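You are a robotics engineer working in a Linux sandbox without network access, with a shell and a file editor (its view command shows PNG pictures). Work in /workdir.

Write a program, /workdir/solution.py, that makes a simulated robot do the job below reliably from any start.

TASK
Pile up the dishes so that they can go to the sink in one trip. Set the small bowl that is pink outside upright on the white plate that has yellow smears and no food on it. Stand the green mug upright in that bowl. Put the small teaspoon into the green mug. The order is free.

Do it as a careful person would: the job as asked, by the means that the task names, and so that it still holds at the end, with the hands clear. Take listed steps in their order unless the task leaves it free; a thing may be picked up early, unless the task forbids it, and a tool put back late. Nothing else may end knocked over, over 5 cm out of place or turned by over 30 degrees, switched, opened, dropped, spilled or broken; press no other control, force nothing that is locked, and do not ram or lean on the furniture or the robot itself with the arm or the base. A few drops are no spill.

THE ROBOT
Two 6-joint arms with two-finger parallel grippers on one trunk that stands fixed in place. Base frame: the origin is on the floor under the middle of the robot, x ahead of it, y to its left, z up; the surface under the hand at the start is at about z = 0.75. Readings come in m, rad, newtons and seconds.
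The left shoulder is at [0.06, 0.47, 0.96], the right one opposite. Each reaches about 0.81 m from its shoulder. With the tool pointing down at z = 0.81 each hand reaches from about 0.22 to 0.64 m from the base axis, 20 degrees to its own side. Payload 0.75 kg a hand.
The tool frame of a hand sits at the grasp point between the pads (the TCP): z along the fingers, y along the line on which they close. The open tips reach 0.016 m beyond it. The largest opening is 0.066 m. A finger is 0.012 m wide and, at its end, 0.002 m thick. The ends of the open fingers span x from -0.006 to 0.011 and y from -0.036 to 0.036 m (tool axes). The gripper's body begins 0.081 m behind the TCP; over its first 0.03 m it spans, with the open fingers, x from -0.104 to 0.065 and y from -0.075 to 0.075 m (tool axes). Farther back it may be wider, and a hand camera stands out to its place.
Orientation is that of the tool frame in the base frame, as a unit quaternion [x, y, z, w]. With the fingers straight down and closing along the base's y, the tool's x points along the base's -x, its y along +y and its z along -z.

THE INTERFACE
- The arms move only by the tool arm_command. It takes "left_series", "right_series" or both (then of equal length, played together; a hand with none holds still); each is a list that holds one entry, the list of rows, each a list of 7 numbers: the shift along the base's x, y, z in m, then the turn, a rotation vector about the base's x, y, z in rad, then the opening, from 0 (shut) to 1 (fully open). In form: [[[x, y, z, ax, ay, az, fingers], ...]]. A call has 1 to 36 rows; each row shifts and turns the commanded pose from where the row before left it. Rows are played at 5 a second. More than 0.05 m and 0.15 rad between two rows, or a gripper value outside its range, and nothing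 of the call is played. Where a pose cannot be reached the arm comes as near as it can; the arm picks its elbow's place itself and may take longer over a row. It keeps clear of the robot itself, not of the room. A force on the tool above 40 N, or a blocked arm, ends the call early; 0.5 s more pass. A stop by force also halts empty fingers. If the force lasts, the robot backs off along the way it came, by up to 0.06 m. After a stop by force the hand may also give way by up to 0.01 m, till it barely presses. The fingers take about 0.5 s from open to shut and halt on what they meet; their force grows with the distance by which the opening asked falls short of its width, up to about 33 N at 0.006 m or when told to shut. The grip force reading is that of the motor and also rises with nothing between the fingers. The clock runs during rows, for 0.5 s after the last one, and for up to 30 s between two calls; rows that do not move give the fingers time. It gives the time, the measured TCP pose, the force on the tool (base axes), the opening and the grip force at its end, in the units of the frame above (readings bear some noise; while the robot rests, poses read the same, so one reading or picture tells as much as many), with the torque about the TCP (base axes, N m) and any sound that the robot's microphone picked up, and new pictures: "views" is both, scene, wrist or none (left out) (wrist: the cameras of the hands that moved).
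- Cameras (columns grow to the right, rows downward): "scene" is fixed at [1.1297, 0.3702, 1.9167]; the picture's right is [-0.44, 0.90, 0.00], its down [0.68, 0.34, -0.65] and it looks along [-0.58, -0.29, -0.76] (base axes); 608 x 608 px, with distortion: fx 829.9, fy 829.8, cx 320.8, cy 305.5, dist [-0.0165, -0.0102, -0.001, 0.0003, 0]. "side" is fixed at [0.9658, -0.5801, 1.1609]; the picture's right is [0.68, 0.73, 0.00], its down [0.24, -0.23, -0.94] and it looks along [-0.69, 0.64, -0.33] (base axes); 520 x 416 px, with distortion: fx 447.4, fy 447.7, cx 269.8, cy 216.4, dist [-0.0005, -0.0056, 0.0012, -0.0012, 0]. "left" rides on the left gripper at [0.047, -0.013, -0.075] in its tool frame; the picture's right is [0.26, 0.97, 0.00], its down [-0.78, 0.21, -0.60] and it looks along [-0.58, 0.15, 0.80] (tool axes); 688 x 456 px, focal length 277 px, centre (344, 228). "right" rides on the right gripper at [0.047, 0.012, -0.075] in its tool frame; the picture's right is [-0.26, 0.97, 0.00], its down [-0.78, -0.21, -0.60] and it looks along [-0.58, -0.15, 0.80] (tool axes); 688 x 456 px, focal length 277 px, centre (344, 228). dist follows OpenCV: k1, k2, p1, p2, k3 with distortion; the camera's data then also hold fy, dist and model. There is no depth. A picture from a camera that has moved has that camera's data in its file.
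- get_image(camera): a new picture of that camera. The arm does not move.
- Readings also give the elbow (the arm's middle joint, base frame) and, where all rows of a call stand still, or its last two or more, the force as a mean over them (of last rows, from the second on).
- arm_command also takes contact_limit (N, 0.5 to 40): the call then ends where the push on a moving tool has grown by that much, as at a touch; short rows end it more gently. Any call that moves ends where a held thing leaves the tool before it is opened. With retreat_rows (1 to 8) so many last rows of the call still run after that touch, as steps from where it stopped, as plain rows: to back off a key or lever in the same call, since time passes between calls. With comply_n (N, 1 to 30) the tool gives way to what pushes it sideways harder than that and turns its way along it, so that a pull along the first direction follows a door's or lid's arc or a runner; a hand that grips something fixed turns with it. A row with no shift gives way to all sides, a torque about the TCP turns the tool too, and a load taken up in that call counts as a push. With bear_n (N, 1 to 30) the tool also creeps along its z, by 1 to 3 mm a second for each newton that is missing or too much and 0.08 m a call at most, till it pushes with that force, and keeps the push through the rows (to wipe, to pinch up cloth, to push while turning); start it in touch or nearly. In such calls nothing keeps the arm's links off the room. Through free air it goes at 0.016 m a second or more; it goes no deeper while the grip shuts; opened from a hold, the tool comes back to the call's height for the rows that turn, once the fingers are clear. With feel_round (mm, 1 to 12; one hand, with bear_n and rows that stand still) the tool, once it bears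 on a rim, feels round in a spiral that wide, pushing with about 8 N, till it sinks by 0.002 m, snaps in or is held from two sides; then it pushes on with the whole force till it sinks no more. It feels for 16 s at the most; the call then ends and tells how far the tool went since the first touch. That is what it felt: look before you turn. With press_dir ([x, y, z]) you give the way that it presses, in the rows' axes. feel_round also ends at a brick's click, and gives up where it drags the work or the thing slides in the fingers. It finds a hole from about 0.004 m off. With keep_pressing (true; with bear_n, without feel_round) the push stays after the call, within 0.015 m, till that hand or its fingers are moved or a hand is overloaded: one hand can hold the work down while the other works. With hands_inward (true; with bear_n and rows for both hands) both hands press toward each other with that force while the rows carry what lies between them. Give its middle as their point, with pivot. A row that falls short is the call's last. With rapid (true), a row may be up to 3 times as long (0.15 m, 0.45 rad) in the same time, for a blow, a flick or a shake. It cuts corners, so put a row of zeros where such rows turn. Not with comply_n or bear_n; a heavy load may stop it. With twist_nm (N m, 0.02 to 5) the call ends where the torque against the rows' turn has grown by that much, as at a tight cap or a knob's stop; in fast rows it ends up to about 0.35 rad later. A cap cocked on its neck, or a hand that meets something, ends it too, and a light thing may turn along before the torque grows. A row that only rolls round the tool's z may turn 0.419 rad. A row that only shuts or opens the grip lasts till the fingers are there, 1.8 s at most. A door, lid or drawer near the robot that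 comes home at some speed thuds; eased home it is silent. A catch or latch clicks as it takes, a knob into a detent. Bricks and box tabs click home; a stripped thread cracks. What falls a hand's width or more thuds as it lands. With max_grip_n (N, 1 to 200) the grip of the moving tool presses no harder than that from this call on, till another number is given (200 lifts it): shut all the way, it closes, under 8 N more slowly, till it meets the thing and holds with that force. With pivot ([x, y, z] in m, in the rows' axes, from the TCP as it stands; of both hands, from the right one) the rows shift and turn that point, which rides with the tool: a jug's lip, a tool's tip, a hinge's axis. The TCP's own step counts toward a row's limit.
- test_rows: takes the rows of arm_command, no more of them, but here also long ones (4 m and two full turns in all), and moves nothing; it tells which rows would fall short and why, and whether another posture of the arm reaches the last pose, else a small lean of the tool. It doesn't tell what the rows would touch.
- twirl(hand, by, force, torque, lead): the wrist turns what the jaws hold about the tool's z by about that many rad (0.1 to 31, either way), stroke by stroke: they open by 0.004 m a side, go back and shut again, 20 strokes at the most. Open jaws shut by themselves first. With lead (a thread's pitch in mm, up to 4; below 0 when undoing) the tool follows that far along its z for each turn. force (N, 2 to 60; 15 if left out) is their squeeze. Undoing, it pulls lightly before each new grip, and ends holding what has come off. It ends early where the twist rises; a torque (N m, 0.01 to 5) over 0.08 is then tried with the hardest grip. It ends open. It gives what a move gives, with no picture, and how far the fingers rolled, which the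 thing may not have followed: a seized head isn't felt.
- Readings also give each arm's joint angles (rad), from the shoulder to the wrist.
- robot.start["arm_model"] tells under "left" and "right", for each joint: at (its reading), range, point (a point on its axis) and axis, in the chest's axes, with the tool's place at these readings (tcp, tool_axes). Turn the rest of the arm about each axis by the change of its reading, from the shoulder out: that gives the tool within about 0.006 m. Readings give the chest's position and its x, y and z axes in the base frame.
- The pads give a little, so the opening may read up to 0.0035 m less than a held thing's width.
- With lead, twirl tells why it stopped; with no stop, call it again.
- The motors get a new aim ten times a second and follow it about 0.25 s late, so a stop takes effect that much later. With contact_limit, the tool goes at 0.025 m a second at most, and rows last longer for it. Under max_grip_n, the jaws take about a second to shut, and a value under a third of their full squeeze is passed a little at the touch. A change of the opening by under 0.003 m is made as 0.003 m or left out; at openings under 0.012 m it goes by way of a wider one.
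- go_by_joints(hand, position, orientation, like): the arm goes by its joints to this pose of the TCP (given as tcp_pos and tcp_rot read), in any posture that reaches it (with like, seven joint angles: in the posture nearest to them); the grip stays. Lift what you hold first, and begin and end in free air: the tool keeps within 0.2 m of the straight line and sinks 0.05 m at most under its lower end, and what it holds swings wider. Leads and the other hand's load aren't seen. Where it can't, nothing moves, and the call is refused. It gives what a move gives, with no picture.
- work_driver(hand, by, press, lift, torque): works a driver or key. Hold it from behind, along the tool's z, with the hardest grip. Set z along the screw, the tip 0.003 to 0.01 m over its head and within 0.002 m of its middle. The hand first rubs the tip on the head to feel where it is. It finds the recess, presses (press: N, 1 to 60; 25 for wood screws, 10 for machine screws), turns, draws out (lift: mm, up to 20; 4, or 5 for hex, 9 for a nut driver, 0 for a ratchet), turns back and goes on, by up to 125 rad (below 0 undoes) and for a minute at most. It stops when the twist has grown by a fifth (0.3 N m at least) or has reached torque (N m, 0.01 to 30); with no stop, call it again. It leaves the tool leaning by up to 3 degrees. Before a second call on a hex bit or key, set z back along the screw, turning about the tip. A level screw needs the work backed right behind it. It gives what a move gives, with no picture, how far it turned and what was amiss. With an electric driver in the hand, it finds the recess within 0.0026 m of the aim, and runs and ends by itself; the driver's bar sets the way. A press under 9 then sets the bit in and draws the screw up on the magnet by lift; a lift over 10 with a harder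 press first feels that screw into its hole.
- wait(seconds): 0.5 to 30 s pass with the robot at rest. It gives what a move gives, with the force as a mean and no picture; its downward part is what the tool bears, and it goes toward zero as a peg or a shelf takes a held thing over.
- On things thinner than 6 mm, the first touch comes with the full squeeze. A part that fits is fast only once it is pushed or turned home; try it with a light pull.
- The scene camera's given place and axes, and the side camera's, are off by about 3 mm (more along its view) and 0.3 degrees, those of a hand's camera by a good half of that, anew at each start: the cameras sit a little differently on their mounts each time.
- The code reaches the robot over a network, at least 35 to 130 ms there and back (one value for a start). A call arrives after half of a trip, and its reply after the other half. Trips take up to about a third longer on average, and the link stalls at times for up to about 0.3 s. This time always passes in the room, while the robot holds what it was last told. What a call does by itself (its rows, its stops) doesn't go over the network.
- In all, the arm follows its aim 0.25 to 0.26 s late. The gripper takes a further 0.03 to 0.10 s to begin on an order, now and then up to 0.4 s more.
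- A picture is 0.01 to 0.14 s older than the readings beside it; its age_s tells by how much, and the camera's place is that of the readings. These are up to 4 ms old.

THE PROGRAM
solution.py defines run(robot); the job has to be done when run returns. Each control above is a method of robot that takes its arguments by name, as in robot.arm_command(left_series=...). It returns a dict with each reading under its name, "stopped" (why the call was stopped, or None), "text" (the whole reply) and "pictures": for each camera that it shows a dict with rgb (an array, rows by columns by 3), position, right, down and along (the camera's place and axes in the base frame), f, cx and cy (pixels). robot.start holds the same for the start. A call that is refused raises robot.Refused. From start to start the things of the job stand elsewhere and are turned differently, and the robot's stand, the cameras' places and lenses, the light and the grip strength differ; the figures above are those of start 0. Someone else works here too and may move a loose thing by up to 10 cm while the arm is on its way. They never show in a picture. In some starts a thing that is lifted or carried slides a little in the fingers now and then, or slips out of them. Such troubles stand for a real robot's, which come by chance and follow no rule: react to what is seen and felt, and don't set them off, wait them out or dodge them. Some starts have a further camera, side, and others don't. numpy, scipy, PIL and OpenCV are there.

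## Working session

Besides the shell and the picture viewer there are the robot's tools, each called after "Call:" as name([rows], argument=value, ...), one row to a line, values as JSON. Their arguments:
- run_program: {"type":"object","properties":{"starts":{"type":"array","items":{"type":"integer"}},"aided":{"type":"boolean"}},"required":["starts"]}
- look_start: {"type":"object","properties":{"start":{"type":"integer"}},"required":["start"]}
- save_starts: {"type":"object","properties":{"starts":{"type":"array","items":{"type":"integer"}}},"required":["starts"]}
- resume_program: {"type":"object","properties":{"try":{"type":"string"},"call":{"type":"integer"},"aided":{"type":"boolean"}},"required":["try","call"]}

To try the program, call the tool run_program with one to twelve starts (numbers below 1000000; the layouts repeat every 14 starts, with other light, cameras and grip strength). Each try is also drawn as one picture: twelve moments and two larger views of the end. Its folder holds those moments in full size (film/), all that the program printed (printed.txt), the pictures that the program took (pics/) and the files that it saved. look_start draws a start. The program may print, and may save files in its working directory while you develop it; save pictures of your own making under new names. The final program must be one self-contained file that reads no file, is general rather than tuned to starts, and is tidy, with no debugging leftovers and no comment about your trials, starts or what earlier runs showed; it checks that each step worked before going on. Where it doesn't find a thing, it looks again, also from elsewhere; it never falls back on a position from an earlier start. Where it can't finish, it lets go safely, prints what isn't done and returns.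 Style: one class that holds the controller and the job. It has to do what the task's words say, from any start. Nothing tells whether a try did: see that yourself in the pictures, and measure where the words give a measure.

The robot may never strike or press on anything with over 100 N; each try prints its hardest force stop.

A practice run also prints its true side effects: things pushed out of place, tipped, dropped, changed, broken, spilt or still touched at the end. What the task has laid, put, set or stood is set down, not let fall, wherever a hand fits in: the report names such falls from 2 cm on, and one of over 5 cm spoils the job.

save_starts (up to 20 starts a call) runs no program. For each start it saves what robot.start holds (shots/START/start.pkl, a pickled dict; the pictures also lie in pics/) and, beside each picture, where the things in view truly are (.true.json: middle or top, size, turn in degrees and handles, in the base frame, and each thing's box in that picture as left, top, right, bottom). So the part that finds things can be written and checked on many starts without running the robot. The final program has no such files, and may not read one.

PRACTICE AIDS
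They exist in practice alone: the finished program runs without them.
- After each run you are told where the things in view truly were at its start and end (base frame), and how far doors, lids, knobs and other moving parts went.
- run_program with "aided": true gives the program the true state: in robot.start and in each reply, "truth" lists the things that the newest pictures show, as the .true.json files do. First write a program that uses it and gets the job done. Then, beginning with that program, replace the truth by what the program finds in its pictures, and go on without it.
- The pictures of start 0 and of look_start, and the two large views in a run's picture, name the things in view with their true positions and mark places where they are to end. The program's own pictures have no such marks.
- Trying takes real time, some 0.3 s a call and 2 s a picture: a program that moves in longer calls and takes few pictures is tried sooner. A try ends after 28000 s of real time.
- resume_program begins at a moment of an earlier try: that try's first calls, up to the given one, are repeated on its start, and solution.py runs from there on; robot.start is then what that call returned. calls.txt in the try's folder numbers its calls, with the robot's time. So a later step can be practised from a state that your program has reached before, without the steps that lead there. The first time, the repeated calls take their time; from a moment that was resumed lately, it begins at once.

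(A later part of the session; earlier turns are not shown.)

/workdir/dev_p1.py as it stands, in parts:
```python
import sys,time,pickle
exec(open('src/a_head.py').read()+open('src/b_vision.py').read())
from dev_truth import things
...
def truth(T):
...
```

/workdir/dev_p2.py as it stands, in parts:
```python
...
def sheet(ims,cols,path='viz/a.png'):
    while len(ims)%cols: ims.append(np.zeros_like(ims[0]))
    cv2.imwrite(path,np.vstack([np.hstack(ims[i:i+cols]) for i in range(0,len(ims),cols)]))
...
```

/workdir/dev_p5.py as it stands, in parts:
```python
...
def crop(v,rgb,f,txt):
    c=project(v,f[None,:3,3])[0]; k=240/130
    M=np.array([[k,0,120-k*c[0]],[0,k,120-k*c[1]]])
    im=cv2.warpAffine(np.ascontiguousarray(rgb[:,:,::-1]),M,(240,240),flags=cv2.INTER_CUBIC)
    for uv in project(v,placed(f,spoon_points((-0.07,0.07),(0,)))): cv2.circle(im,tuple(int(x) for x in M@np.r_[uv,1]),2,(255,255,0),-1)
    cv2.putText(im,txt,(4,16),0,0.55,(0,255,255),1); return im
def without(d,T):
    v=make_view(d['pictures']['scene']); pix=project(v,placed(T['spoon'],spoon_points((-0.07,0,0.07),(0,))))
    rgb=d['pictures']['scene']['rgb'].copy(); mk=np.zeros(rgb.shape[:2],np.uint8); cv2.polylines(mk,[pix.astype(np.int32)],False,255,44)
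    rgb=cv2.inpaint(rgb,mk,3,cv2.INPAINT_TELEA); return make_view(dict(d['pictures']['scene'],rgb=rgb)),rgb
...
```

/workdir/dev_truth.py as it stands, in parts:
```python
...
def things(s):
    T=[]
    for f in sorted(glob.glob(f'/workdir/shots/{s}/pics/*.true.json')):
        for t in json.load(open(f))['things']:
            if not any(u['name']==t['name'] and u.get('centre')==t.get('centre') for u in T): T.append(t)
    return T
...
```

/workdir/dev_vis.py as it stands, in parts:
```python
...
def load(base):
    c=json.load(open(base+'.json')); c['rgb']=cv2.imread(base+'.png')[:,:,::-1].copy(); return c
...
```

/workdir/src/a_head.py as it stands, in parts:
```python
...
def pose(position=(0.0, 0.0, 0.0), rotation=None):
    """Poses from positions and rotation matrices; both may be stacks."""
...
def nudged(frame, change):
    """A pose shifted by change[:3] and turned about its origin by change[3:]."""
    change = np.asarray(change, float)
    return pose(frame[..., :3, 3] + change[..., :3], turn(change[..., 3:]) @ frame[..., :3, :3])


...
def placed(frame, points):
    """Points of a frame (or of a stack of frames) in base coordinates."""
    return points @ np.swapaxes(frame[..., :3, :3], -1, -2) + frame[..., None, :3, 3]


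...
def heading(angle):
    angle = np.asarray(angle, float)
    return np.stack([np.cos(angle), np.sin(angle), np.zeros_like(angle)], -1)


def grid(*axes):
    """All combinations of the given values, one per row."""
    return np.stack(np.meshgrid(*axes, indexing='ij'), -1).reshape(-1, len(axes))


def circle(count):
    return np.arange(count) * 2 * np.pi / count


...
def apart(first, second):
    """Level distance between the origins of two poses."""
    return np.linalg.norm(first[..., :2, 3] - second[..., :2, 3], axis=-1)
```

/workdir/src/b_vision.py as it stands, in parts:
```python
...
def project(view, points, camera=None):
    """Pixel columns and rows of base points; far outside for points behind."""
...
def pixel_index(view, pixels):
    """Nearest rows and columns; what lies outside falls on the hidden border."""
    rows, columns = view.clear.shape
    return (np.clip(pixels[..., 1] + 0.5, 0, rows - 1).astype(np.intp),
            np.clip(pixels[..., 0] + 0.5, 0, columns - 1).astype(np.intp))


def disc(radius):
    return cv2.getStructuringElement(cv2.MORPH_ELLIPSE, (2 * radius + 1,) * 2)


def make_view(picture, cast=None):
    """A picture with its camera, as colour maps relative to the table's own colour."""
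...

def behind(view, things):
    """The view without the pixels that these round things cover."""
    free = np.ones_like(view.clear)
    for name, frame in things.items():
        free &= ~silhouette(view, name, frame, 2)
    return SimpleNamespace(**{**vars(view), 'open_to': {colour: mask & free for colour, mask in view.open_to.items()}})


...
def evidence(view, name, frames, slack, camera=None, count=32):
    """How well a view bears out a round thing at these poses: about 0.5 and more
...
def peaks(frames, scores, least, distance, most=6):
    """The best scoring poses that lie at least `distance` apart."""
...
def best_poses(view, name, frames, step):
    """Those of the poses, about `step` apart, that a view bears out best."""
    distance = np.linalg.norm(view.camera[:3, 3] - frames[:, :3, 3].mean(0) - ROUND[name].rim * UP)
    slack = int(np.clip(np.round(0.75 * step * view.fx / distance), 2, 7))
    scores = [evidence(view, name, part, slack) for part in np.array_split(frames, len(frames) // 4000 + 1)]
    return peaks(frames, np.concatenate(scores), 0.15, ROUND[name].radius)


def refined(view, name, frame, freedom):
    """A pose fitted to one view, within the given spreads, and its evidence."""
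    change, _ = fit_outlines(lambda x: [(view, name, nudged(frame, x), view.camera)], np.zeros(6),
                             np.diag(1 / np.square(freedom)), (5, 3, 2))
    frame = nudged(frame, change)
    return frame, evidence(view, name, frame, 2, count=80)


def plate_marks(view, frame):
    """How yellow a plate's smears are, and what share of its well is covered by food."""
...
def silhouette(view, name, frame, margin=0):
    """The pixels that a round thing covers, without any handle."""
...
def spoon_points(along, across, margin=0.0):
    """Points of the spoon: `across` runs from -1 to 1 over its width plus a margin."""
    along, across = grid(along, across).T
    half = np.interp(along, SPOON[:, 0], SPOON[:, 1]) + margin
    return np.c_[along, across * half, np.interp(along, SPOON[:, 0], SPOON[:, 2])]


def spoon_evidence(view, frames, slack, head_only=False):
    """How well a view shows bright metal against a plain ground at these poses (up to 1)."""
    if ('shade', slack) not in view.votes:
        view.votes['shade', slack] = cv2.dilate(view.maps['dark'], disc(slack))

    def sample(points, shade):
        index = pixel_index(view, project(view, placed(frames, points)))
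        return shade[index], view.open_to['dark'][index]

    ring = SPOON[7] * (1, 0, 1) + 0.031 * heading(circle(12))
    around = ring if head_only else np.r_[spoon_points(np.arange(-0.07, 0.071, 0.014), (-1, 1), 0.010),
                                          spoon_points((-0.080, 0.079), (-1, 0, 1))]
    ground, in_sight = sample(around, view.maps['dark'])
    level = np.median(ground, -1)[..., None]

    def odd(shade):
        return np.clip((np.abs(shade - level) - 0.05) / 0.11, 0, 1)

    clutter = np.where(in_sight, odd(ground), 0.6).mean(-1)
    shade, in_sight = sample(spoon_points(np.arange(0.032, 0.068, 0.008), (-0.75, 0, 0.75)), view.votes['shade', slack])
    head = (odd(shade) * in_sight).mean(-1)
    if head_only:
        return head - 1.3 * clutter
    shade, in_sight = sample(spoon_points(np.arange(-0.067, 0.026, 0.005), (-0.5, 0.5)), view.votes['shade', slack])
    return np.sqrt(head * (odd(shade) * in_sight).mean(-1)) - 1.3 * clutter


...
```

View /workdir/viz/a.png

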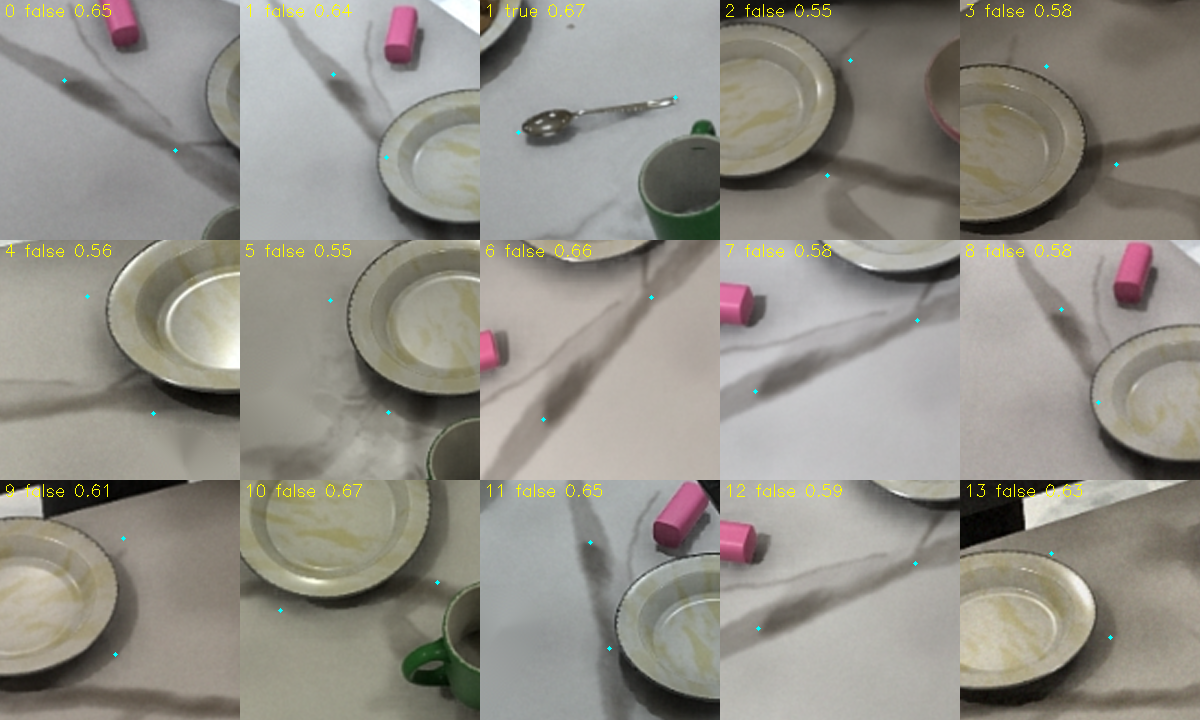

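```bash
cd /workdir; python - <<'E'
s=open('src/b_vision.py').read()
old=s[s.index("def spoon_evidence"):]
new='''def spoon_evidence(view, frames, grain, slack=0, head_only=False):
    """How well a view shows glinting metal against a plain ground at these poses (up to 1).

    `grain` is the number of pixels over which a sharp edge changes.
    """
    shade = view.maps['dark']
    if ('metal', grain, slack) not in view.votes:
        view.votes['metal', grain, slack] = (cv2.dilate(shade, disc(slack)),
                                             cv2.morphologyEx(shade, cv2.MORPH_GRADIENT, disc(grain)))
    darkest, glint = view.votes['metal', grain, slack]

    def at(points):
        return pixel_index(view, project(view, placed(frames, points)))

    ring = SPOON[7] * (1, 0, 1) + 0.031 * heading(circle(12))
    ground = at(ring if head_only else np.r_[spoon_points(np.arange(-0.07, 0.071, 0.014), (-1, 1), 0.010),
                                             spoon_points((-0.080, 0.079), (-1, 0, 1))])
    level = np.median(shade[ground], -1)[..., None]

    def odd(values):
        return np.clip((np.abs(values - level) - 0.05) / 0.11, 0, 1)

    def metal(index):
        shown = view.open_to['dark'][index]
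        return (odd(darkest[index]) * shown).mean(-1) * np.clip(glint[index] * shown / 0.12, 0, 1).mean(-1)

    clutter = np.where(view.open_to['dark'][ground], odd(shade[ground]), 0.6).mean(-1)
    head = metal(at(spoon_points(np.arange(0.032, 0.068, 0.008), (-0.75, 0, 0.75))))
    if head_only:
        return head - 1.3 * clutter
    return np.sqrt(head * metal(at(spoon_points(np.arange(-0.067, 0.026, 0.005), (-0.5, 0.5))))) - 1.3 * clutter


def find_spoon(view, area):
    """The most spoon-like pose on the table within an area, and its evidence."""
    head = pose((-SPOON[7, 0], 0.0, 0.0))
    spots = pose(grid(np.arange(*area[0], 0.006), np.arange(*area[1], 0.006), [TABLE]))
    distance = np.linalg.norm(view.camera[:3, 3] - spots[:, :3, 3].mean(0))
    grain = int(np.clip(np.round(0.0025 * view.fx / distance), 2, 6))
    best = (None, 0.0)
    for spot, _ in peaks(spots, spoon_evidence(view, spots @ head, grain, 1, head_only=True), 0.1, 0.02, most=10):
        moves = grid(*[(-0.005, 0.0, 0.005)] * 2, [0.0], [0.0], [0.0], circle(90))
        frames = nudged(spot, moves) @ head
        frame = frames[spoon_evidence(view, frames, grain, grain).argmax()]
        for step in (0.002, 0.001):
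            moves = grid(*[np.arange(-2, 3) * step] * 2, [0.0], [0.0], [0.0], np.arange(-2, 3) * step * 15)
            scores = spoon_evidence(view, nudged(frame, moves), grain)
            frame = nudged(frame, moves[np.argsort(scores)[-6:]].mean(0))
        if scores.max() > best[1]:
            best = (frame, scores.max())
    return best
'''
s=s.replace(old,new)
s=s.replace("free &= ~silhouette(view, name, frame, 2)","free &= ~silhouette(view, name, frame, margin)").replace("def behind(view, things):","def behind(view, things, margin=2):")
open('src/b_vision.py','w').write(s)
E
cat > dev_p7.py <<'E'
from dev_p5 import *
rows=[]; ims=[]; R=[]
for s in range(60):
    d=pickle.load(open(f'shots/{s}/start.pkl','rb')); T=truth(things(s)); v=make_view(d['pictures']['scene'])
    fr=pose(grid(np.arange(*WORK_AREA[0],0.005),np.arange(*WORK_AREA[1],0.005),[TABLE]))
    for f,sc in best_poses(v,'plate',fr,0.005):
        f,a=refined(v,'plate',f,LEVEL)
        if a>0.2 and apart(f,T['plate'])>0.02 and plate_marks(v,f)[0]>0.012 and plate_marks(v,f)[1]<0.1: print(s,a,plate_marks(v,f))
    K={n:refined(v,n,T[n],LEVEL)[0] for n in ('plate','bowl','mug')}
    f,sc=find_spoon(behind(v,K,4),WORK_AREA); v2,rgb=without(d,T); f2,sc2=find_spoon(behind(v2,K,4),WORK_AREA)
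    R.append((sc,sc2,apart(f,T['spoon'])))
    if sc2>0.42: ims.append(crop(v2,rgb,f2,f'{s} false {sc2:.2f}'))
    if sc<0.65 or apart(f,T['spoon'])>0.02: ims.append(crop(v,d['pictures']['scene']['rgb'],f,f'{s} true {sc:.2f}'))
print(np.percentile(R,[0,10,50,90,100],axis=0).T,len(ims))
sheet(ims[:10],5)
E
python dev_p7.py
```

```text
0 0.21882352941176478 (np.float32(0.028542329), np.float64(0.0))
14 0.33392156862745104 (np.float32(0.027320534), np.float64(0.0))
33 0.5279411764705882 (np.float32(0.016448908), np.float64(0.0))
40 0.356764705882353 (np.float32(0.037351683), np.float64(0.012404580152671756))
53 0.35460784313725496 (np.float32(0.09746103), np.float64(0.08396946564885496))
[[0.595 0.689 0.88  0.959 0.983]
 [0.208 0.241 0.334 0.498 0.604]
 [0.002 0.003 0.006 0.014 0.017]] 23
```

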